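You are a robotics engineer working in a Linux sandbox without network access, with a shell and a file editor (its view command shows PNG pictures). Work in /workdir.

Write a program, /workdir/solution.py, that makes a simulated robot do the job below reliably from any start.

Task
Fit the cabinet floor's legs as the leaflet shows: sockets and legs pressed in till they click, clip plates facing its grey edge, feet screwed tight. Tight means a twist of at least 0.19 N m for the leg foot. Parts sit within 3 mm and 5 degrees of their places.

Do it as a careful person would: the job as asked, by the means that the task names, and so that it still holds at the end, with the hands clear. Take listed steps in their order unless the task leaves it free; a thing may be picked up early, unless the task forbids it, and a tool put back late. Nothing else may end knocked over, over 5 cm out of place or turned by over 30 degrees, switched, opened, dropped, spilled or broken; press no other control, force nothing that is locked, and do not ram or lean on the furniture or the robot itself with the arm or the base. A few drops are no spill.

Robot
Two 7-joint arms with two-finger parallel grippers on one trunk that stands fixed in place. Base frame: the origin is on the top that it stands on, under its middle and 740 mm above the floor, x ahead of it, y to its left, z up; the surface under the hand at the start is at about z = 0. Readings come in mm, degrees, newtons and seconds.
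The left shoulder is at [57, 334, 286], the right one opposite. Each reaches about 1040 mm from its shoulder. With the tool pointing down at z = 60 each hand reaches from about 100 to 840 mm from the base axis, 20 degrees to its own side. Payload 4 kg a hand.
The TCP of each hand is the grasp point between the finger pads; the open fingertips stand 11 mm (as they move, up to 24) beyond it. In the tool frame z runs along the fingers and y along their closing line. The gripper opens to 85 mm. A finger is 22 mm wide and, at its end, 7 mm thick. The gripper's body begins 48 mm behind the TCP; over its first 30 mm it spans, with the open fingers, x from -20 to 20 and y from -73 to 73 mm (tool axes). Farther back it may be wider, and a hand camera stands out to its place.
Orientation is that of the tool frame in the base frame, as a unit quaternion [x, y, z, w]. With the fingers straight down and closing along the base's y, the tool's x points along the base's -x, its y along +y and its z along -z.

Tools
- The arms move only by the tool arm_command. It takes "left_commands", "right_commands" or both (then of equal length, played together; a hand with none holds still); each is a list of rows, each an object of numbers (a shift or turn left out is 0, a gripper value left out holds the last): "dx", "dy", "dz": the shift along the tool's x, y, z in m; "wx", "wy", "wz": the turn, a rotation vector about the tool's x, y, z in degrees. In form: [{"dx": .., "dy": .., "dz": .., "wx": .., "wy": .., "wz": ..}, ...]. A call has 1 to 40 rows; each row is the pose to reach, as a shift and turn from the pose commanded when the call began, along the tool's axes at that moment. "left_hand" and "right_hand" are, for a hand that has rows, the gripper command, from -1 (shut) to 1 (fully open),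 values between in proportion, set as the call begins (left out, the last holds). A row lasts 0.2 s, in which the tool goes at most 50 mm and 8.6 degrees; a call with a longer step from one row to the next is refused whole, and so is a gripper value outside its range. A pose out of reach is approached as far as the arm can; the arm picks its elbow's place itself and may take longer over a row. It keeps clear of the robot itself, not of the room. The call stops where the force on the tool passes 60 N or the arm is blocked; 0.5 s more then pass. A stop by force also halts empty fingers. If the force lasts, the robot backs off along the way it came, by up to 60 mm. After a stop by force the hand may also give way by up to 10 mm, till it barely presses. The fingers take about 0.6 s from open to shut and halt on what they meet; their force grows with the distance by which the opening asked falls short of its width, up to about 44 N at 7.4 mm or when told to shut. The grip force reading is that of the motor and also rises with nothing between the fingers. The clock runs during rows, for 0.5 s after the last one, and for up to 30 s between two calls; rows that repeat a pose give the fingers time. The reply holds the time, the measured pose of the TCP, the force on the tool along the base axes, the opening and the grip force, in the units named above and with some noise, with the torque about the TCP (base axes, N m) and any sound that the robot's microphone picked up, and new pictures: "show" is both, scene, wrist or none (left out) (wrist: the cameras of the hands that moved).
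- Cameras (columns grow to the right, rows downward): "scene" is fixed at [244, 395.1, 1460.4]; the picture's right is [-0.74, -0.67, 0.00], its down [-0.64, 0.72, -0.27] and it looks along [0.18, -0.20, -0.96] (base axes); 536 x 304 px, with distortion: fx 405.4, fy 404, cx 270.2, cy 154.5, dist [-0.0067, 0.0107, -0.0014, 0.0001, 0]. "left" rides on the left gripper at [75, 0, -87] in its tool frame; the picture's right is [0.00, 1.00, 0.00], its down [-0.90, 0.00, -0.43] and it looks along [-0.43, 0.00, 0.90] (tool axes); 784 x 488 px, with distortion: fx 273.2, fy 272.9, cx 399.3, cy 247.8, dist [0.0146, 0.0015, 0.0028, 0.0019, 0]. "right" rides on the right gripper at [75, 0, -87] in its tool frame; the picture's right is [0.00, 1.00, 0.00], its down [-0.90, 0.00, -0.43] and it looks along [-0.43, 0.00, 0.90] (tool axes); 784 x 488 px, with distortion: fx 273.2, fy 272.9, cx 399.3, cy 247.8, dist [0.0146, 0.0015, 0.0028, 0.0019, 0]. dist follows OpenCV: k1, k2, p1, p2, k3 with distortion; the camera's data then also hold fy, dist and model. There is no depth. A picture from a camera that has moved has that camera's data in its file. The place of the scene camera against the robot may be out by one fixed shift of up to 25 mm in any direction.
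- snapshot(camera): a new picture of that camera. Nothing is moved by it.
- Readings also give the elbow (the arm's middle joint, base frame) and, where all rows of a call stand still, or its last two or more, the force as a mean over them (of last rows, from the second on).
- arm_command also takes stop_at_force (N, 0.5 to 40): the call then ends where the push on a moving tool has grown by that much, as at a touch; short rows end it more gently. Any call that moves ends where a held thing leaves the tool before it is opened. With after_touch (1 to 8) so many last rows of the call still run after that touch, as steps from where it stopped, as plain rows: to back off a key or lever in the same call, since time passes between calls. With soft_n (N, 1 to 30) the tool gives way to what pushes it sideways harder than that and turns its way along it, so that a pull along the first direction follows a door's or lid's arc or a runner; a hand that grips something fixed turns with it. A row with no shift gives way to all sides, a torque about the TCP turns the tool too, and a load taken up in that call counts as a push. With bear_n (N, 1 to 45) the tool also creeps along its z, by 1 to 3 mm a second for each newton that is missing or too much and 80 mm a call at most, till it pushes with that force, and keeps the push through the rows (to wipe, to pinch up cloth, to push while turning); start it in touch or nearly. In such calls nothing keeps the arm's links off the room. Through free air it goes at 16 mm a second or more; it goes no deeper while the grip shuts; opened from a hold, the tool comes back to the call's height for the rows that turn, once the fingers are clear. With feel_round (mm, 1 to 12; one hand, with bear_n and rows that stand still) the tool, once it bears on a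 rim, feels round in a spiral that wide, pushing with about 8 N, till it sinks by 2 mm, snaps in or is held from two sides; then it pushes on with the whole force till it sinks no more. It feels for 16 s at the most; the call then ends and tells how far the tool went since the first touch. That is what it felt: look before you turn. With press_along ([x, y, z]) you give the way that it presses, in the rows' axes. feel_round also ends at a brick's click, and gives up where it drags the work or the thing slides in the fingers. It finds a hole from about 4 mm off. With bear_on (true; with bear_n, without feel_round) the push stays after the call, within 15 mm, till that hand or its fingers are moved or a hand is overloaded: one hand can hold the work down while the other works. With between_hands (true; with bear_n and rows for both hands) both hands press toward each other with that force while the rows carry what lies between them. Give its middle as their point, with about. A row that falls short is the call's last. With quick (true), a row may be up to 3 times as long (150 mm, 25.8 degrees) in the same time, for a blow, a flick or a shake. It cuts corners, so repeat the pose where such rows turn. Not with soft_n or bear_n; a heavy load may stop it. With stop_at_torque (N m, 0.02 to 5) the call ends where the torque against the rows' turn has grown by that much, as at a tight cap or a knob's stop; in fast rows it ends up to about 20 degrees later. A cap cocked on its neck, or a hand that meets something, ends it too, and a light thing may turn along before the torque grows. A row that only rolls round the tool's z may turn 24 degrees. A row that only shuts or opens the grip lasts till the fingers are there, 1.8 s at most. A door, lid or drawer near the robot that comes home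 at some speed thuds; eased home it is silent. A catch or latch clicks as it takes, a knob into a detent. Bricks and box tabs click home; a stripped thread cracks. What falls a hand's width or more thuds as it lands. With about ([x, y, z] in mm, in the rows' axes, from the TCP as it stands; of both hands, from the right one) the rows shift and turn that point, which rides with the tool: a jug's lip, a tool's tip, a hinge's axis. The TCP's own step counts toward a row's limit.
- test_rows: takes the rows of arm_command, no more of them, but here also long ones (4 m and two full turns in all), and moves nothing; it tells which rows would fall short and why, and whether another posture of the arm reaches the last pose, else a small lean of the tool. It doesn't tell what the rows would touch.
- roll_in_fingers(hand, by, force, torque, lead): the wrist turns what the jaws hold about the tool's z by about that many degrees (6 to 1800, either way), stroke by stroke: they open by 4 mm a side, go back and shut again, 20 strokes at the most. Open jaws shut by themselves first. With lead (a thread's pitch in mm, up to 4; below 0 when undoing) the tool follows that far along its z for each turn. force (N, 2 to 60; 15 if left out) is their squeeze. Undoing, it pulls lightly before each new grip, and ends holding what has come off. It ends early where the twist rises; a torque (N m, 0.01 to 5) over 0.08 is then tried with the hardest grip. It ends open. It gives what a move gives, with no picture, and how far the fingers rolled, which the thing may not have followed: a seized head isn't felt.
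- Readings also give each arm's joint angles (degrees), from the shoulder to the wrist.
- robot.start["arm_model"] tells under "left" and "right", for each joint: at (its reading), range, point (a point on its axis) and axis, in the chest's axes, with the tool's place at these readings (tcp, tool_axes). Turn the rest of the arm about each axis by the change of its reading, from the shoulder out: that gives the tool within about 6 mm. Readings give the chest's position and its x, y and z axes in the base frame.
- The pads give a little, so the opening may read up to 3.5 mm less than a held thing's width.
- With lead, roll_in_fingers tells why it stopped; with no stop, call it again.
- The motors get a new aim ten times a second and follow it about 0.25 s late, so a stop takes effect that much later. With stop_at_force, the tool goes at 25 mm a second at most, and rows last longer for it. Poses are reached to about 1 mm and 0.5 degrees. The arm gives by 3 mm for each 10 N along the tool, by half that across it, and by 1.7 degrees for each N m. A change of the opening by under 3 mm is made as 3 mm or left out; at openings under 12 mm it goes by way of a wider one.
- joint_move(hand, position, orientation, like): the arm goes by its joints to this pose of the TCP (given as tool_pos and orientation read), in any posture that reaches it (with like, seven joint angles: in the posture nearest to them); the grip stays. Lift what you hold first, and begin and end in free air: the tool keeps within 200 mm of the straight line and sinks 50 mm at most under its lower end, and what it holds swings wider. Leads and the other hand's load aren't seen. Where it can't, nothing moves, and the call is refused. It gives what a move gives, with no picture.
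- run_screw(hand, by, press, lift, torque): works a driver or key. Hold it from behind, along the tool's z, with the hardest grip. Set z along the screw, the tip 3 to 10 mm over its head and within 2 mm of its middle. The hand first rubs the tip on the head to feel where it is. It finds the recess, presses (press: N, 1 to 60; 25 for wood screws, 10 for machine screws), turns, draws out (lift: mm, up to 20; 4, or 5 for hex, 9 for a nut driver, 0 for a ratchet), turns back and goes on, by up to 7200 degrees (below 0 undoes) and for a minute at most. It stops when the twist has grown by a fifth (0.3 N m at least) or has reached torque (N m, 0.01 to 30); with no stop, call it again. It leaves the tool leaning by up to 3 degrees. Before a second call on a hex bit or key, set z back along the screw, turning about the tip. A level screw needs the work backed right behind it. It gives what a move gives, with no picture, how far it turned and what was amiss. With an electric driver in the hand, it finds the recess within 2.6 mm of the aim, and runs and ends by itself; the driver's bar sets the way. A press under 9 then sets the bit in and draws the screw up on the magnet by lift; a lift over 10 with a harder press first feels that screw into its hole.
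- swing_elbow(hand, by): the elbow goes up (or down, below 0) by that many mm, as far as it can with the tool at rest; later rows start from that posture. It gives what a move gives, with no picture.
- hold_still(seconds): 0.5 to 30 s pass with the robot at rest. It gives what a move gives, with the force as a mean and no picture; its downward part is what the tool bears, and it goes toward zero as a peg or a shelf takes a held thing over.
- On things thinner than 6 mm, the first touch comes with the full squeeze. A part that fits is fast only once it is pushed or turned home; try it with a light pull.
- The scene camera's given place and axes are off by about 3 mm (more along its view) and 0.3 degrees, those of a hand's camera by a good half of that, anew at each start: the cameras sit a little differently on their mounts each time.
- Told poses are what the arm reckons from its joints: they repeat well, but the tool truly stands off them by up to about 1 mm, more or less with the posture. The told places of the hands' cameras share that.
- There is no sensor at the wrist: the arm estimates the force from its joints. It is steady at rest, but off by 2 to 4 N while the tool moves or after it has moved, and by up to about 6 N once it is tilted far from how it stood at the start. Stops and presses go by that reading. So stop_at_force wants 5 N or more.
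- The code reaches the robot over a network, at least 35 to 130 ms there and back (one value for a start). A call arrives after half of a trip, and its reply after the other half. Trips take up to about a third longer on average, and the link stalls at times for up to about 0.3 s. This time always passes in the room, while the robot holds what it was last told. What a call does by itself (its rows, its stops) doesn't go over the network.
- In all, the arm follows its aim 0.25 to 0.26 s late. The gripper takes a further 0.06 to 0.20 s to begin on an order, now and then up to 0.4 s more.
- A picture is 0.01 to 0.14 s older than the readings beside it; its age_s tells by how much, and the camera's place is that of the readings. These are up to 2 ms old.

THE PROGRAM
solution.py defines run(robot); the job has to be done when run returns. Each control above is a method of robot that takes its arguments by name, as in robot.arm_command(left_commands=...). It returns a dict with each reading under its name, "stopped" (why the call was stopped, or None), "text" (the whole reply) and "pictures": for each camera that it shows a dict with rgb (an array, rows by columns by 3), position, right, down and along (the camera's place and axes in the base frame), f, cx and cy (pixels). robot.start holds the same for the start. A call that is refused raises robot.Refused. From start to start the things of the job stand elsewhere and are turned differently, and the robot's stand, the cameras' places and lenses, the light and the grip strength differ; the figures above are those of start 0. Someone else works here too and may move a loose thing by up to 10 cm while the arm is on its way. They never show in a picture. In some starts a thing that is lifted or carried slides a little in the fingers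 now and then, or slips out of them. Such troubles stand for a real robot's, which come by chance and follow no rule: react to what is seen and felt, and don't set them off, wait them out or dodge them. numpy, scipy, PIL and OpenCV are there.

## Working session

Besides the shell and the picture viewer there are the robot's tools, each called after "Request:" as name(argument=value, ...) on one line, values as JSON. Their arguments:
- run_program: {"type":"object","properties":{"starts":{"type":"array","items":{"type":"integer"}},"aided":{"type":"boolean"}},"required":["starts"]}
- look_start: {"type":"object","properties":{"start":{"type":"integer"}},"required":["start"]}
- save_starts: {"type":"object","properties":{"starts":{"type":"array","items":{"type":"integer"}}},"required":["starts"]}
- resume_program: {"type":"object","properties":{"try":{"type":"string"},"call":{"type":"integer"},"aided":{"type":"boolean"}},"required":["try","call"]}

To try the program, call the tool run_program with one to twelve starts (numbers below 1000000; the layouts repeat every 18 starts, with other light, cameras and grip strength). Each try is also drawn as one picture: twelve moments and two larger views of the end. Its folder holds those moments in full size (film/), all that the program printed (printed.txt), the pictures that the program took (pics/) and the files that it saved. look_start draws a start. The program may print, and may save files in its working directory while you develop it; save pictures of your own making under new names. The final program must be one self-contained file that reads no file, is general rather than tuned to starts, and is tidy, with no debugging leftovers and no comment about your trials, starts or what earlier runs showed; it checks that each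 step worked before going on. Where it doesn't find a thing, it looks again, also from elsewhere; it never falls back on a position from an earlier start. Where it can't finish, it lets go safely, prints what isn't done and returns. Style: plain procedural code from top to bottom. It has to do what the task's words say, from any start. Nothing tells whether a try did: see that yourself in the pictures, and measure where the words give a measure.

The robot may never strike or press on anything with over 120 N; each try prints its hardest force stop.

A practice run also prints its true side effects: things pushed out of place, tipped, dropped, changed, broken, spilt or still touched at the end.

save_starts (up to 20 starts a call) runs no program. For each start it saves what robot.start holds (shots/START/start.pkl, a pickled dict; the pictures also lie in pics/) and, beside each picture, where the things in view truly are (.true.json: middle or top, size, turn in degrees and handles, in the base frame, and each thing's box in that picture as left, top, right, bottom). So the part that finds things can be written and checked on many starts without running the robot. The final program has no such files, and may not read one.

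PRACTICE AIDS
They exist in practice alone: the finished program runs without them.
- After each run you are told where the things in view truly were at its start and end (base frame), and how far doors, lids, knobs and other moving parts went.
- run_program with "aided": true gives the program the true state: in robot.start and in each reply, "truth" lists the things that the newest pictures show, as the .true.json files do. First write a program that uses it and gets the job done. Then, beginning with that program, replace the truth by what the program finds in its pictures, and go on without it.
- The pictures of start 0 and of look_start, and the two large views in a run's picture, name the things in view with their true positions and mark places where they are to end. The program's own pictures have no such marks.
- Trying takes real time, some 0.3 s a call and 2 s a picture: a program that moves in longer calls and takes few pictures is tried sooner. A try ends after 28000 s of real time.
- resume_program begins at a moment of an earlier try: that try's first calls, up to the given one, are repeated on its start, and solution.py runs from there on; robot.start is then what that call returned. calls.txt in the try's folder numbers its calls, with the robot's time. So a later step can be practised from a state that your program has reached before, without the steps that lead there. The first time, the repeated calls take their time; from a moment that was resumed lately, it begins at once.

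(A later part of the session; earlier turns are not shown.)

```bash
cd /workdir; ls; wc -l src/*.py dev/*.py; cat src/a_head.py src/b_geom.py src/c_room.py
```

```text
dev
pics
runs
shots
solution.py
src
start0
tmp
   54 src/a_head.py
  112 src/b_geom.py
  127 src/c_room.py
  190 src/d_move.py
  340 src/e_see.py
  140 src/f_look.py
  399 src/g_task.py
   21 dev/camu.py
   25 dev/e1.py
   16 dev/e10.py
   15 dev/e11.py
   20 dev/e2.py
   49 dev/e3.py
   76 dev/e4.py
   25 dev/e5.py
   30 dev/e6.py
   53 dev/e6b.py
   19 dev/e7.py
    7 dev/e8.py
   20 dev/e9.py
   36 dev/exp_base.py
   22 dev/lib.py
   28 dev/logwrap.py
    9 dev/mont.py
    1 dev/st1.py
   22 dev/truth.py
 1856 total
"""Fit the cabinet floor's sockets, legs, toe kick clips and feet, in the leaflet's order.

Lengths are in mm, angles in degrees; a pose is a 4 x 4 matrix in the base frame.
A part's own frame has its origin in the middle of its lower face and z along its axis, as it
stands when fitted; a clip's x points to its plate. The board's x points to its grey edge.
"""
import cv2
import numpy as np
from scipy.spatial.transform import Rotation

HANDS = ("left", "right")
UP = np.array([0.0, 0.0, 1.0])

# The parts as stacks of cylinders: radius, lower end, upper end.
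SHAPES = {
    "socket": [(17.2, 0.0, 9.0), (28.0, 9.0, 13.0), (21.2, 13.0, 36.5)],
    "leg": [(16.0, 0.0, 58.0), (14.0, 58.0, 84.5)],
    "clip": [(21.0, 0.0, 18.0)],
    "foot": [(20.0, 0.0, 33.0), (27.0, 33.0, 41.0)],
}
BORE = 16.6
PLATE_FACE, PLATE_THICKNESS, PLATE_WIDTH, NECK_WIDTH = 36.0, 3.5, 40.0, 12.0
BOARD_TOP, GREY_EDGE, HOLE_RADIUS = 20.0, 6.0, 17.7
BOARD_X, BOARD_Y = (-108.0, 120.0), (-185.0, 185.0)
HOLES = np.array([[65.0, -135.0], [65.0, 135.0], [-65.0, -135.0], [-65.0, 135.0]])
LEAFLET_WIDTH, LEAFLET_RISE, LEAFLET_RUN, LEAFLET_DEPTH = 420.0, 265.0, 135.0, 193.0

# The leaflet's steps: how many of each part, and to which holes they go.
PLACES = {"socket": (0, 1, 2, 3), "leg": (0, 1, 2, 3), "clip": (0, 1), "foot": (0, 1, 2, 3)}
# Height of a part's lower face: as it meets what takes it, loosely in, and home.
HEIGHTS = {"socket": (20.0, 12.0, 11.0), "leg": (47.5, 26.0, 25.0), "clip": (109.5, 80.0, 47.0), "foot": (109.5, 92.0, 83.0)}
# A grip: the width held, the height that the fingertips keep, and how far they reach past the part's axis.
GRIPS = {"socket": (41.0, 17.0, 12.0), "leg": (32.0, 28.0, 6.5), "clip": (42.0, 4.0, 12.0), "foot": (53.0, 24.0, 12.0)}
UPSIDE_DOWN_GRIPS = {"socket": (55.0, 12.0, 12.0), "leg": (32.0, 28.0, 6.5), "foot": (40.0, 16.0, 12.0)}
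# The opening at which the fingertips stand on a part's top.
PRESS_GAPS = {"socket": 30.0, "leg": 0.0, "clip": 36.0}
PITCH, TWIST = 3.0, 0.35

# How a part may lie, as the tilt of its axis; the first is the usual one.
TILTS = {"socket": (0, 106, 180), "leg": (90, 0, 180), "clip": (0,), "foot": (0, 78, 180)}

# Colours are logarithms, taken against the table's: lightness, blue over yellow, red over green.
BOARD_TINT = np.array([0.3, -0.18, 0.1])
LIGHTNESS = {"socket": (-9.0, -1.3, -0.4), "leg": (-0.7, 0.05, 0.7), "clip": (-0.25, 0.3, 9.0),
             "foot": (-1.9, -0.65, 0.1)}

# The robot as spheres: x, y, z, radius.
HAND_BODY = np.array([
    [0, -20, -72, 24], [0, 20, -72, 24], [0, 0, -112, 40], [0, 0, -145, 40], [0, 0, -185, 40],
    [0, 0, -225, 41], [0, 0, -265, 44], [83, -9, -99, 21], [83, 9, -99, 21], [55, 0, -117, 16],
    [-41, 0, -94, 22], [-41, 0, -110, 22], [62, -27, -152, 22], [62, 27, -152, 22],
    [66, 0, -152, 22]], float)
MAST = np.array([[0, 0, 15, 58], [0, 0, 55, 52], [42, 0, 92, 30], [-60, 0, 95, 40], [-110, 0, 100, 40]]
                + [[-10 - 0.23 * s, 0, 105 + s, 30] for s in range(0, 900, 30)], float)


# ---------------------------------------------------------------- poses

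def turn(axis, angle):
    """Poses turned about axis 0, 1 or 2; the angle may be an array."""
    a = np.radians(angle)
    pose = np.tile(np.eye(4), np.shape(a) + (1, 1))
    i, j = (axis + 1) % 3, (axis + 2) % 3
    pose[..., i, i] = pose[..., j, j] = np.cos(a)
    pose[..., j, i] = np.sin(a)
    pose[..., i, j] = -np.sin(a)
    return pose


def shift(x=0.0, y=0.0, z=0.0):
    pose = np.eye(4)
    pose[:3, 3] = x, y, z
    return pose


def nudge(values):
    """The pose of a shift and a rotation vector."""
    pose = shift(*values[:3])
    pose[:3, :3] = Rotation.from_rotvec(values[3:], degrees=True).as_matrix()
    return pose


def carry(pose, points):
    """Points of a frame, given in the frame outside it; poses may be stacked."""
    return np.asarray(points, float) @ np.swapaxes(pose[..., :3, :3], -1, -2) + (
        pose[..., :3, 3] if np.ndim(points) == 1 else pose[..., None, :3, 3])


def wrap(angle):
    return (angle + 180.0) % 360.0 - 180.0


def heading(vector):
    return np.degrees(np.arctan2(vector[..., 1], vector[..., 0]))


def length(vectors):
    return np.linalg.norm(vectors, axis=-1)


def grid(xs, ys, z):
    return np.stack(np.meshgrid(xs, ys, [z], indexing="ij"), axis=-1)[:, :, 0].astype(float)


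def middle(part):
    return carry(part["pose"], [0, 0, SHAPES[part["kind"]][-1][2] / 2])


def resting(kind, tilt):
    """A part's pose as it rests on a level face, with its middle over the origin."""
    pose = turn(1, tilt) @ shift(0, 0, -SHAPES[kind][-1][2] / 2)
    lowest = min(carry(pose, [r, 0, z])[2] for r, low, high in SHAPES[kind] for z in (low, high))
    return shift(0, 0, -lowest) @ pose


# ---------------------------------------------------------------- the arms' kinematics

def arm_geometry(start, hand):
    """The arm stretched straight up: its links, the senses of its joints and their ranges."""
    model = start["arm_model"][hand]
    pose, points, axes = shift(*start["chest position"]), [], []
    for angle, point, axis in zip(model["at"], model["point"], model["axis"]):
        points.append(carry(pose, point))
        axes.append(pose[:3, :3] @ axis)
        pose = pose @ nudge(np.r_[point, -angle * np.array(axis) / length(axis)]) @ shift(*-np.array(point))
    points = np.array(points + [carry(pose, model["tcp"])])
    return {"points": points, "sense": np.sign(np.sum(axes, axis=1)), "range": np.array(model["range"], float)}


def arm_frames(arm, joints):
    """For rows of joint angles: the tool's poses and the places of the seven joints."""
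    joints = np.atleast_2d(joints) * arm["sense"]
    pose, places = np.tile(shift(*arm["points"][0]), (len(joints), 1, 1)), []
    for i, link in enumerate(np.diff(arm["points"], axis=0)):
        places.append(pose[:, :3, 3])
        pose = pose @ turn(1 if i % 2 else 2, joints[:, i]) @ shift(*link)
    return pose @ turn(2, 180.0), np.stack(places, axis=1)


def arm_joints(arm, poses, swivel, flip):
    """Joint angles for tool poses, given the third joint and the wrist's side; NaN out of reach."""
    p = arm["points"]
    upper, fore, hand = p[3, 2] - p[1, 2], p[5, 2] - p[3, 2], p[7, 2] - p[5, 2]
    inner, outer = p[2, 1] - p[0, 1], p[6, 1] - p[2, 1]
    d = poses[:, :3, 3] - hand * poses[:, :3, 2] - [p[0, 0], p[0, 1], p[1, 2]]
    a3 = np.radians(swivel) + np.zeros(len(poses))
    s3, c3 = np.sin(a3), np.cos(a3)
    rest = (d ** 2).sum(1) - upper ** 2 - fore ** 2 - inner ** 2 - outer ** 2 - 2 * inner * outer * c3
    with np.errstate(invalid="ignore"):
        a4 = np.arctan2(inner * s3, upper) + np.arccos(rest / (2 * fore * np.hypot(upper, inner * s3)))
        out = fore * np.sin(a4)
        wx, wy, wz = out * c3 - outer * s3, out * s3 + outer * c3 + inner, upper + fore * np.cos(a4)
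        a2 = np.arccos(d[:, 2] / np.hypot(wx, wz)) - np.arctan2(wx, wz)
    a1 = np.arctan2(d[:, 1], d[:, 0]) - np.arctan2(wy, wx * np.cos(a2) + wz * np.sin(a2))
    a = np.degrees([a1, a2, a3, a4])
    forearm = turn(2, a[0]) @ turn(1, a[1]) @ turn(2, a[2]) @ turn(1, a[3])
    m = np.swapaxes(forearm, 1, 2) @ poses @ turn(2, 180.0)
    wrist = np.degrees([np.arctan2(flip * m[:, 1, 2], flip * m[:, 0, 2]), flip * np.arccos(np.clip(m[:, 2, 2], -1, 1)),
                        np.arctan2(flip * m[:, 2, 1], -flip * m[:, 2, 0])])
    return wrap(np.vstack([a, wrist]).T * arm["sense"])


def joint_room(arm, joints):
    """How far the nearest joint is from the end of its range (negative out of reach)."""
    room = np.minimum(joints - arm["range"][:, 0], arm["range"][:, 1] - joints).min(-1)
    return np.nan_to_num(room, nan=-1.0)


# ---------------------------------------------------------------- room to move

def finger_tip(gap):
    """How far the fingertips stand beyond the TCP at this opening."""
    return np.sqrt(57.5 ** 2 - (gap / 2 - 5.7) ** 2) - 33.0


def hand_spheres(gap):
    """The hand in the tool's frame."""
    side, tip = gap / 2, finger_tip(gap)
    finger = [(7.3, 3.7, 3.7, 3.7), (0, 3.7, 3.7, 3.7), (4.5, 7.2, 13, 7.2), (4.5, 7.2, 24, 7.2), (5, 8, 35, 8),
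              (7, 18, 47, 8), (7, 27, 52, 7), (12, 7, 46, 8)]
    spheres = [(x, side + y, tip - back, r) for x, y, back, r in finger]
    for share in (0.3, 0.6, 0.95):
        spheres.append((5, side + 27 + share * (36 - side), tip - 52 - share * (46 - 0.25 * (85 - gap) + tip - 11), 9))
        spheres.append((12, side + 7 + share * (6 - side), tip - 46 - share * (tip + 31), 8))
    mirrors = [(x, y, 1, 1) for x in (-1, 1) for y in (-1, 1)]
    return np.vstack([(np.array(spheres)[:, None] * mirrors).reshape(-1, 4), HAND_BODY])


def arm_spheres(places):
    """Upper arm and forearm, from the shoulder to the wrist, for rows of joint places."""
    share = np.linspace(0, 1, 7)[None, :, None]
    upper = places[:, 1:2] + share * (places[:, 3:4] - places[:, 1:2])
    fore = places[:, 3:4] + share[:, 1:] * (places[:, 5:6] - places[:, 3:4])
    radii = np.array([64, 60, 52, 50, 52, 60, 64, 58, 50, 46, 46, 50, 54.0])
    return np.concatenate([upper, fore], axis=1), radii


def column_spheres(arm):
    return np.array([[*arm["points"][0, :2], z, 52.0 + z / 40] for z in range(15, 260, 30)])


def robot_spheres(cell, hand, joints):
    """An arm with its column and its hand, at these joint angles."""
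    arm = cell["arms"][hand]
    tool, places = arm_frames(arm, joints)
    centres, radii = arm_spheres(places)
    own = hand_spheres(cell["now"][hand + "_finger_gap"])
    return np.vstack([column_spheres(arm), np.c_[centres[0], radii], np.c_[carry(tool[0], own[:, :3]), own[:, 3]]])


def cylinders(kind):
    """A part's bulk: x, y, radius, lower and upper end of each cylinder."""
    pieces = [(0.0, 0.0) + piece for piece in SHAPES[kind]]
    if kind == "clip":
        ends = SHAPES[kind][0][1:]
        pieces += [(x, 0.0, NECK_WIDTH / 2) + ends for x in (23.0, 29.5)]
        pieces += [(PLATE_FACE - PLATE_THICKNESS / 2, y, 2.1) + ends for y in np.linspace(-18, 18, 11)]
    return np.array(pieces)


def part_spheres(kind):
    """A part in its own frame, as rings of small spheres round its cylinders' ends and middles."""
    rings = [(x + (r - 4) * np.cos(a), y + (r - 4) * np.sin(a), z, 4.0) for x, y, r, low, high in cylinders(kind)
             for z in np.unique(np.clip(np.linspace(low + 4, high - 4, 1 + int((high - low) / 14)), 4, None))
             for a in (np.arange(8) * np.pi / 4 if r > 6 else [0.0])]
    return np.array(rings)


def outside(*excess):
    """Distance from a box or a cylinder, given how far a point is beyond each of its sides."""
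    excess = np.array(excess)
    return np.sqrt((np.maximum(excess, 0) ** 2).sum(0)) + np.minimum(excess.max(0), 0)


def part_distance(part, points):
    p = carry(np.linalg.inv(part["pose"]), points)
    return np.min([outside(np.hypot(p[..., 0] - x, p[..., 1] - y) - r, np.maximum(low - p[..., 2], p[..., 2] - high))
                   for x, y, r, low, high in cylinders(part["kind"])], axis=0)


def board_distance(cell, points):
    p = carry(np.linalg.inv(cell["board"]), points)
    return outside(np.maximum(BOARD_X[0] - p[..., 0], p[..., 0] - BOARD_X[1]), np.abs(p[..., 1]) - BOARD_Y[1],
                   p[..., 2] - BOARD_TOP)


def leaflet_distance(cell, points):
    """The leaflet stands as a wedge; its frame lies in the middle of its lower edge, x to the front."""
    p = carry(np.linalg.inv(cell["leaflet"]), points)
    face = (p[..., 0] * LEAFLET_RISE + p[..., 2] * LEAFLET_RUN) / np.hypot(LEAFLET_RISE, LEAFLET_RUN)
    section = np.max([face, p[..., 2] - LEAFLET_RISE, -LEAFLET_DEPTH - p[..., 0]], axis=0)
    return outside(section, np.abs(p[..., 1]) - LEAFLET_WIDTH / 2)


def wall_distance(cell, points):
    """Behind the board, only what the leaflet and the robot itself take up is known to be free."""
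    to_board = np.linalg.inv(cell["board"])
    taken = [carry(to_board, arm["points"][0])[0] - 100 for arm in cell["arms"].values()]
    taken.append(carry(to_board @ cell["leaflet"], [-LEAFLET_DEPTH - 20, 0, 0])[0])
    return carry(to_board, points)[..., 0] - min(taken)


def sphere_distance(spheres, points):
    squares = (points ** 2).sum(-1)[..., None] - 2 * points @ spheres[:, :3].T + (spheres[:, :3] ** 2).sum(-1)
    return (np.sqrt(np.maximum(squares, 0)) - spheres[:, 3]).min(-1)


def clearance(cell, hand, joints, spheres, skip=(), floor=0.0):
    """For rows of joint angles, the least room round the arm and the spheres that ride with its tool.

    The other arm is taken to be at its rest. What is known less well counts as nearer, the table and
    the board as farther. Till the leaflet is found, all up to its height counts as taken.
    """
    arm, other = cell["arms"][hand], HANDS[hand == "left"]
    tool, places = arm_frames(arm, joints)
    links, link_radii = arm_spheres(places)
    riding, radii = carry(tool, spheres[:, :3]), spheres[:, 3]
    points, sizes = np.concatenate([links[:, 2:], riding], axis=1), np.r_[link_radii[2:], radii]
    fixed = np.vstack([MAST, robot_spheres(cell, other, cell["rest"][other])])
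    room = np.minimum(sphere_distance(fixed, points) - 10 - sizes, 4 * (points[..., 2] - floor - sizes))
    if cell["leaflet"] is None:
        room = np.minimum(room, points[..., 2] - LEAFLET_RISE - sizes)
    else:
        room = np.min([room, leaflet_distance(cell, points) - 8 - sizes, wall_distance(cell, points) - sizes,
                       4 * (board_distance(cell, points) - sizes)], axis=0)
    low, sizes = points[..., 2] - sizes < 190, np.broadcast_to(sizes, room.shape)
    for part in cell["parts"]:
        near = low & (length(points[..., :2] - part["pose"][:2, 3]) < sizes + 130)
        if near.any() and not any(part is skipped for skipped in skip):
            room[near] = np.minimum(room[near], part_distance(part, points[near]) - sizes[near])
    own = np.minimum(sphere_distance(column_spheres(arm), riding),
                     (length(riding[:, :, None] - links[:, None, :5]) - link_radii[:5]).min(-1)) - 10
    return np.minimum(room.min(1), (own - radii).min(1))
```

```bash
cd /workdir; cat src/d_move.py src/f_look.py
```

```text
# ---------------------------------------------------------------- moving

def send(cell, control, **arguments):
    """Call the robot, and keep its readings and what it heard."""
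    reply = getattr(cell["robot"], control)(**arguments)
    cell["now"].update(reply)
    if reply.get("heard"):
        cell["heard"] += " " + str(reply["heard"])
    return reply


def joints_now(cell, hand):
    return np.array(cell["now"][hand + "_joint angles"], float)


def tool_now(cell, hand):
    pose = shift(*cell["now"][hand + "_tool_pos"])
    pose[:3, :3] = Rotation.from_quat(cell["now"][hand + "_orientation"]).as_matrix()
    return pose


def rows_for(change, step, rest):
    """Rows that make this change of pose in steps of that many mm, then rest."""
    way = np.r_[change[:3, 3] / 1000, Rotation.from_matrix(change[:3, :3]).as_rotvec(degrees=True)]
    count = int(np.clip(np.ceil(max(1000 * length(way[:3]) / step, length(way[3:]) / 8)), 1, 40 - rest))
    return [dict(zip(("dx", "dy", "dz", "wx", "wy", "wz"), (way * min(k / count, 1)).tolist()))
            for k in range(1, count + rest + 1)]


def go_straight(cell, hand, goal, step=30.0, rest=0, **options):
    """Move the tool along a line; tells whether it got there without a stop."""
    rows = rows_for(np.linalg.inv(cell["aim"][hand]) @ goal, step, rest)
    reply = send(cell, "arm_command", **{hand + "_commands": rows}, **options)
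    cell["aim"][hand] = tool_now(cell, hand) if reply["stopped"] else goal
    return not reply["stopped"]


def go_exactly(cell, hand, goal, step=30.0):
    """Move the tool along a line in free air, and trim it by its readings."""
    arrived = go_straight(cell, hand, goal, step, rest=1)
    for _ in range(2):
        miss = np.linalg.inv(tool_now(cell, hand)) @ goal
        if not arrived or length(miss[:3, 3]) < 0.7:
            break
        arrived = go_straight(cell, hand, cell["aim"][hand] @ shift(*miss[:3, 3]), rest=1)
    return arrived


def go_up(cell, hand, by, step=30.0, **options):
    return go_straight(cell, hand, shift(0, 0, by) @ cell["aim"][hand], step, **options)


def push_now(cell, hand):
    return cell["now"][hand + "_ft_force"][2]


def set_gap(cell, hand, gap):
    value = float(np.clip(gap / 42.6 - 1, -1, 1))
    send(cell, "arm_command", **{hand + "_commands": [{}], hand + "_hand": value})
    return cell["now"][hand + "_finger_gap"]


def load_spheres(cell, hand):
    """The hand as it is now, with what it holds."""
    spheres, part = hand_spheres(cell["now"][hand + "_finger_gap"]), cell["held"][hand]
    if part is None:
        return spheres
    own = part_spheres(part["kind"])
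    return np.vstack([spheres, np.c_[carry(part["in_hand"], own[:, :3]), own[:, 3]]])


def travel_cost(start, ends):
    return length((ends - start) * [1.5, 1.5, 1.0, 1.0, 0.6, 0.6, 0.3])


def find_way(cell, hand, goal):
    """Corners of a free way in joint space from where the arm stands to the goal, or None."""
    arm, start, spheres = cell["arms"][hand], joints_now(cell, hand), load_spheres(cell, hand)
    ends = np.array([start, goal])
    end_room = clearance(cell, hand, ends, spheres, floor=50.0)

    def free(a, b):
        steps = np.linspace(a, b, 3 + int(travel_cost(a, b) / 3))
        allowed = (end_room - 3 + 0.5 * np.maximum(travel_cost(ends, steps[:, None]) - 6, 0)).min(1)
        return (clearance(cell, hand, steps, spheres, floor=50.0) >= np.minimum(allowed, 25.0)).all()

    if free(start, goal):
        return [start, goal]
    random = cell["random"]
    vias = start + random.uniform(0, 1, (900, 1)) * (goal - start)
    vias += random.normal(0, 1, vias.shape) * [25, 25, 15, 25, 30, 30, 40] * random.uniform(0.2, 1.6, (900, 1))
    vias = vias[joint_room(arm, vias) > 5]
    vias = vias[clearance(cell, hand, vias, spheres, floor=50.0) > 35]
    near_start, near_goal = [], []
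    for via in vias[np.argsort(travel_cost(start, vias) + travel_cost(goal, vias))][:250]:
        onward, back = free(start, via), free(via, goal)
        if onward and back:
            return [start, via, goal]
        near_start += [via] * int(onward)
        near_goal += [via] * int(back)
    for a in near_start[:12]:
        for b in near_goal[:12]:
            if free(a, b):
                return [start, a, b, goal]
    return None


def hops(arm, a, b):
    """Split a line in joint space so that the tool keeps near the chord of each piece."""
    tips = arm_frames(arm, np.linspace(a, b, 9))[0][:, :3, 3]
    bulge, dip = length(tips - np.linspace(tips[0], tips[-1], 9)).max(), tips[[0, -1], 2].min() - tips[:, 2].min()
    if bulge < 90 and dip < 25 and np.abs(b - a).max() < 100:
        return [b]
    return hops(arm, a, (a + b) / 2) + hops(arm, (a + b) / 2, b)


def go_to(cell, hand, goal):
    """Take the arm to these joint angles by a free way, the other one resting; tells whether it got there."""
    other = HANDS[hand == "left"]
    if cell["busy"] == other and not go_to(cell, other, rest_posture(cell, other)):
        return False
    cell["busy"] = hand
    arm, way = cell["arms"][hand], find_way(cell, hand, goal)
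    if way is None:
        return False
    for joints in [hop for a, b in zip(way, way[1:]) for hop in hops(arm, a, b)]:
        pose = arm_frames(arm, joints)[0][0]
        try:
            reply = send(cell, "joint_move", hand=hand, position=pose[:3, 3].tolist(), like=joints.tolist(),
                         orientation=Rotation.from_matrix(pose[:3, :3]).as_quat().tolist())
        except cell["robot"].Refused:
            return False
        cell["aim"][hand] = tool_now(cell, hand) if reply["stopped"] else pose
        if reply["stopped"] or length(tool_now(cell, hand)[:3, 3] - pose[:3, 3]) > 10:
            return False
    return True


def postures(cell, hand, poses, swivels=(0, -30, 30)):
    """All postures for stacks of tool poses, each stack being passed along a line.

    Gives the stacks' numbers, the joint angles at their poses and how awkward each posture is.
    """
    arm, found = cell["arms"][hand], []
    for swivel in swivels:
        for flip in (1, -1):
            joints = arm_joints(arm, poses.reshape(-1, 4, 4), swivel, flip).reshape(poses.shape[:2] + (7,))
            room = joint_room(arm, joints).min(1)
            steady = np.abs(joints - joints[:, :1]).max((1, 2)) < 55
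            good = np.flatnonzero((room > 5) & steady & (joints[..., 3].min(1) > 20))
            straight_wrist = np.maximum(25 - np.abs(joints[good, :, 5]).min(1), 0)
            found.append((good, joints[good], abs(swivel) + 3 * np.maximum(20 - room[good], 0) + 4 * straight_wrist))
    return [np.concatenate(column) for column in zip(*found)]


def best_posture(cell, hand, stacks, spheres, skip=()):
    """The easiest free posture for one of these stacks of tool poses: its cost, its stack, its first joints."""
    numbers, joints, costs = postures(cell, hand, stacks)
    costs = costs + 0.3 * travel_cost(joints_now(cell, hand), joints[:, 0]) + 25 * (cell["busy"] != hand)
    costs += cell["random"].uniform(0, 1 + 20 * cell["setbacks"], len(costs))
    best, order = (np.inf, None, None), np.argsort(costs)
    for batch in np.split(order, np.arange(16, len(order), 16)):
        if len(batch) == 0 or costs[batch[0]] > best[0]:
            break
        room = clearance(cell, hand, joints[batch].reshape(-1, 7), spheres, skip).reshape(len(batch), -1).min(1)
        totals = np.where(room > 1, costs[batch] + 30 * np.maximum(11 - room, 0), np.inf)
        k = int(np.argmin(totals))
        if totals[k] < best[0]:
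            best = (totals[k], stacks[numbers[batch[k]]], joints[batch[k], 0])
    return best


def rest_posture(cell, hand):
    """Where an arm waits; its hand may stay turned as it is."""
    if cell["leaflet"] is not None:
        cell["rest"][hand][6] = np.clip(joints_now(cell, hand)[6], -150, 150)
    return cell["rest"][hand]


def fold_away(cell, hand):
    """Find the arm a place to wait in, high over its own side and clear of the wall, and go there."""
    for bearing in (50, 25, 0, -15):
        rest = np.array([bearing if hand == "left" else -bearing, -5, 0, 95, 0, 90, 0]) * cell["arms"][hand]["sense"]
        turned = rest + np.arange(-150, 151, 50)[:, None] * np.eye(7)[6]
        rest[6] = np.clip(joints_now(cell, hand)[6], -150, 150)
        if clearance(cell, hand, turned, hand_spheres(85)).min() > 15 and go_to(cell, hand, rest):
            cell["rest"][hand], cell["busy"] = rest, None
            return


# ---------------------------------------------------------------- looking round

def plainly_seen(cell, camera, points):
    """At which of these points on the table a part would show whole and from high enough."""
    eye = camera["pose"][:3, 3]
    corners = points[:, None] * [1, 1, 0] + grid([-35, 35], [-35, 35], 20).reshape(-1, 3)
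    fitted = [part for part in cell["parts"] if part["hole"] is not None]
    return in_view(cell, camera, corners, 8.0, fitted).all(1) & (length(points - eye) < 1.5 * eye[2])


def look_at(cell, points, weights, distance, hands=HANDS):
    """Take a hand to where its camera sees most of these points; gives that hand, or None."""
    random, count, views = cell["random"], 240, []
    bearings = random.uniform(0, 360, count)
    tools = (turn(2, bearings) @ turn(1, 180 + 32 * random.uniform(0, 1, count) ** 2)
             @ turn(2, random.uniform(0, 360, count)) @ shift(0, 0, -distance))
    aims = points[random.choice(len(points), (count, 2), p=weights / weights.sum())]
    tools[:, :3, 3] += aims[:, 0] + np.clip((aims[:, 1] - aims[:, 0]) / 2, -120, 120)
    for hand in hands:
        other, camera = HANDS[hand == "left"], cell["cameras"][hand]
        numbers, joints, costs = postures(cell, hand, tools[:, None], (0,))
        fixed = np.vstack([MAST, robot_spheres(cell, other, cell["rest"][other])])
        free = clearance(cell, hand, joints[:, 0], load_spheres(cell, hand), floor=60.0) > 35
        for number, posture, cost in list(zip(numbers[free], joints[free, 0], costs[free]))[:70]:
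            spheres = np.vstack([fixed, robot_spheres(cell, hand, posture)])
            gain = weights @ plainly_seen(cell, dict(camera, pose=tools[number] @ camera["pose"], spheres=spheres), points)
            cost += 0.3 * travel_cost(joints_now(cell, hand), posture) + 40 * (cell["busy"] not in (hand, None))
            views.append((gain / (250 + cost), hand, posture))
    for gain, hand, posture in sorted(views, key=lambda view: -view[0])[:4]:
        if gain > 0 and go_to(cell, hand, posture):
            return hand
    return None


def board_points(cell, back=0.0):
    xs = np.linspace(BOARD_X[0] - back, BOARD_X[1], 7)
    return carry(cell["board"], grid(xs, np.linspace(*BOARD_Y, 9), 0).reshape(-1, 3))


def locate_board(cell):
    """Find the board from high above, which of its edges is the grey one, and the leaflet behind it."""
    if cell["board"] is None:
        guess = find_board(cell, take_picture(cell, "scene"), (400, 50))[0]
        cell["board"] = shift(350, 80) if guess is None else guess
    for _ in range(8):
        points = board_points(cell)
        points = np.vstack([points, 1.6 * points - 0.6 * points.mean(0)])
        hand = look_at(cell, points, np.ones(len(points)), 390)
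        if hand is None:
            continue
        picture = take_picture(cell, hand)
        board, greyer = find_board(cell, picture, cell["board"][:3, 3])
        if board is None:
            continue
        if cell["leaflet"] is not None and board[:3, 0] @ cell["board"][:3, 0] < 0:
            board, greyer = board @ shift(BOARD_X[0] + BOARD_X[1] - GREY_EDGE) @ turn(2, 180), 0.0
        move_board(cell, board)
        if refit_board(cell, picture) and refit_board(cell, picture):
            if cell["leaflet"] is None and greyer > 0.04:
                cell["leaflet"] = find_leaflet(cell, picture)
            if cell["leaflet"] is not None:
                return hand, picture
    return None, None


def calibrate(cell, hand):
    """Find how a hand's camera truly sits, from the board seen with the hand turned three ways."""
    points, views = board_points(cell), []
    if look_at(cell, points, np.exp(-(length(points - points.mean(0)) / 90) ** 2), 200, (hand,)) is None:
        return
    posture = joints_now(cell, hand)
    for roll in np.array([125.0, 0.0, -125.0]) * (1 if posture[6] > 0 else -1):
        posture[6] = roll
        if clearance(cell, hand, posture, load_spheres(cell, hand))[0] > 20 and go_to(cell, hand, posture):
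            views.append(take_picture(cell, hand))
    if len(views) < 2 or not refit_board(cell, views[0]):
        return
    for _ in range(2):
        motion, mount, share = fit_edges([(picture, board_edges(cell, picture)) for picture in views], cell["board"],
                                         (2.5, 2.5, 0.3, 0.1, 0.1, 0.3), (1.5, 1.5, 2.5, 0.25, 0.25, 0.25))
        if share > 0.6:
            moved = motion @ cell["board"]
            move_board(cell, shift(*moved[:2, 3]) @ turn(2, heading(moved[:, 0])))
            cell["mount"][hand] = cell["mount"][hand] @ mount
            for picture in views:
                picture["pose"] = picture["pose"] @ mount


def loose_parts(cell, kind=None):
    return [part for part in cell["parts"] if part["hole"] is None and kind in (None, part["kind"])]


def forget(cell, part):
    cell["parts"] = [other for other in cell["parts"] if other is not part]


def search_anew(cell, near):
    """All of the table counts as not yet seen, and most of all what is near this point."""
    points = carry(cell["board"], grid(np.arange(-400, 401, 50), np.arange(-700, 701, 50), 0).reshape(-1, 3))
    reach = np.min([length(points - arm["points"][0] * [1, 1, 0]) for arm in cell["arms"].values()], axis=0)
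    cell["unseen"] = points[(reach > 70) & (reach < 1000) & (leaflet_distance(cell, points) > 10)
                            & (wall_distance(cell, points) > 0)]
    cell["focus"] = np.array(near)


def note_parts(cell, picture, near, half):
    """Bring what is known of the loose parts round a place up to what this picture shows."""
    used = [part["kind"] for part in all_parts(cell) if part["hole"] is not None or "in_hand" in part]
    found = find_parts(cell, picture, near, half, [kind for kind in PLACES if used.count(kind) < len(PLACES[kind])])
    for part in loose_parts(cell):
        place = middle(part)
        new = min(found, key=lambda new: length(middle(new) - place), default=None)
        apart = np.inf if new is None else length(middle(new) - place)
        if apart < 8 and part["range"] < new["range"] - 80:
            found = [other for other in found if other is not new]
        elif apart < 35:
            forget(cell, part)
        elif np.abs(place - near)[:2].max() < half - 40 and plainly_seen(cell, picture, place[None])[0]:
            forget(cell, part)
            search_anew(cell, place)
    cell["parts"] += found
    unseen = cell["unseen"]
    cell["unseen"] = unseen[~(plainly_seen(cell, picture, unseen) & (np.abs(unseen - near)[:, :2].max(1) < half - 40))]


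def find_missing(cell):
    """Look over the table till all parts are known, or no place is left to look at."""
    for _ in range(12):
        known = [part["kind"] for part in all_parts(cell)]
        if len(cell["unseen"]) == 0 or all(known.count(kind) >= len(PLACES[kind]) for kind in PLACES):
            return
        hand = look_at(cell, cell["unseen"], 1 / (1 + (length(cell["unseen"] - cell["focus"]) / 330) ** 4), 340)
        if hand is None:
            break
        picture = take_picture(cell, hand)
        refit_board(cell, picture)
        note_parts(cell, picture, picture["pose"][:3, 3], 560)
    cell["unseen"] = cell["unseen"][:0]
```

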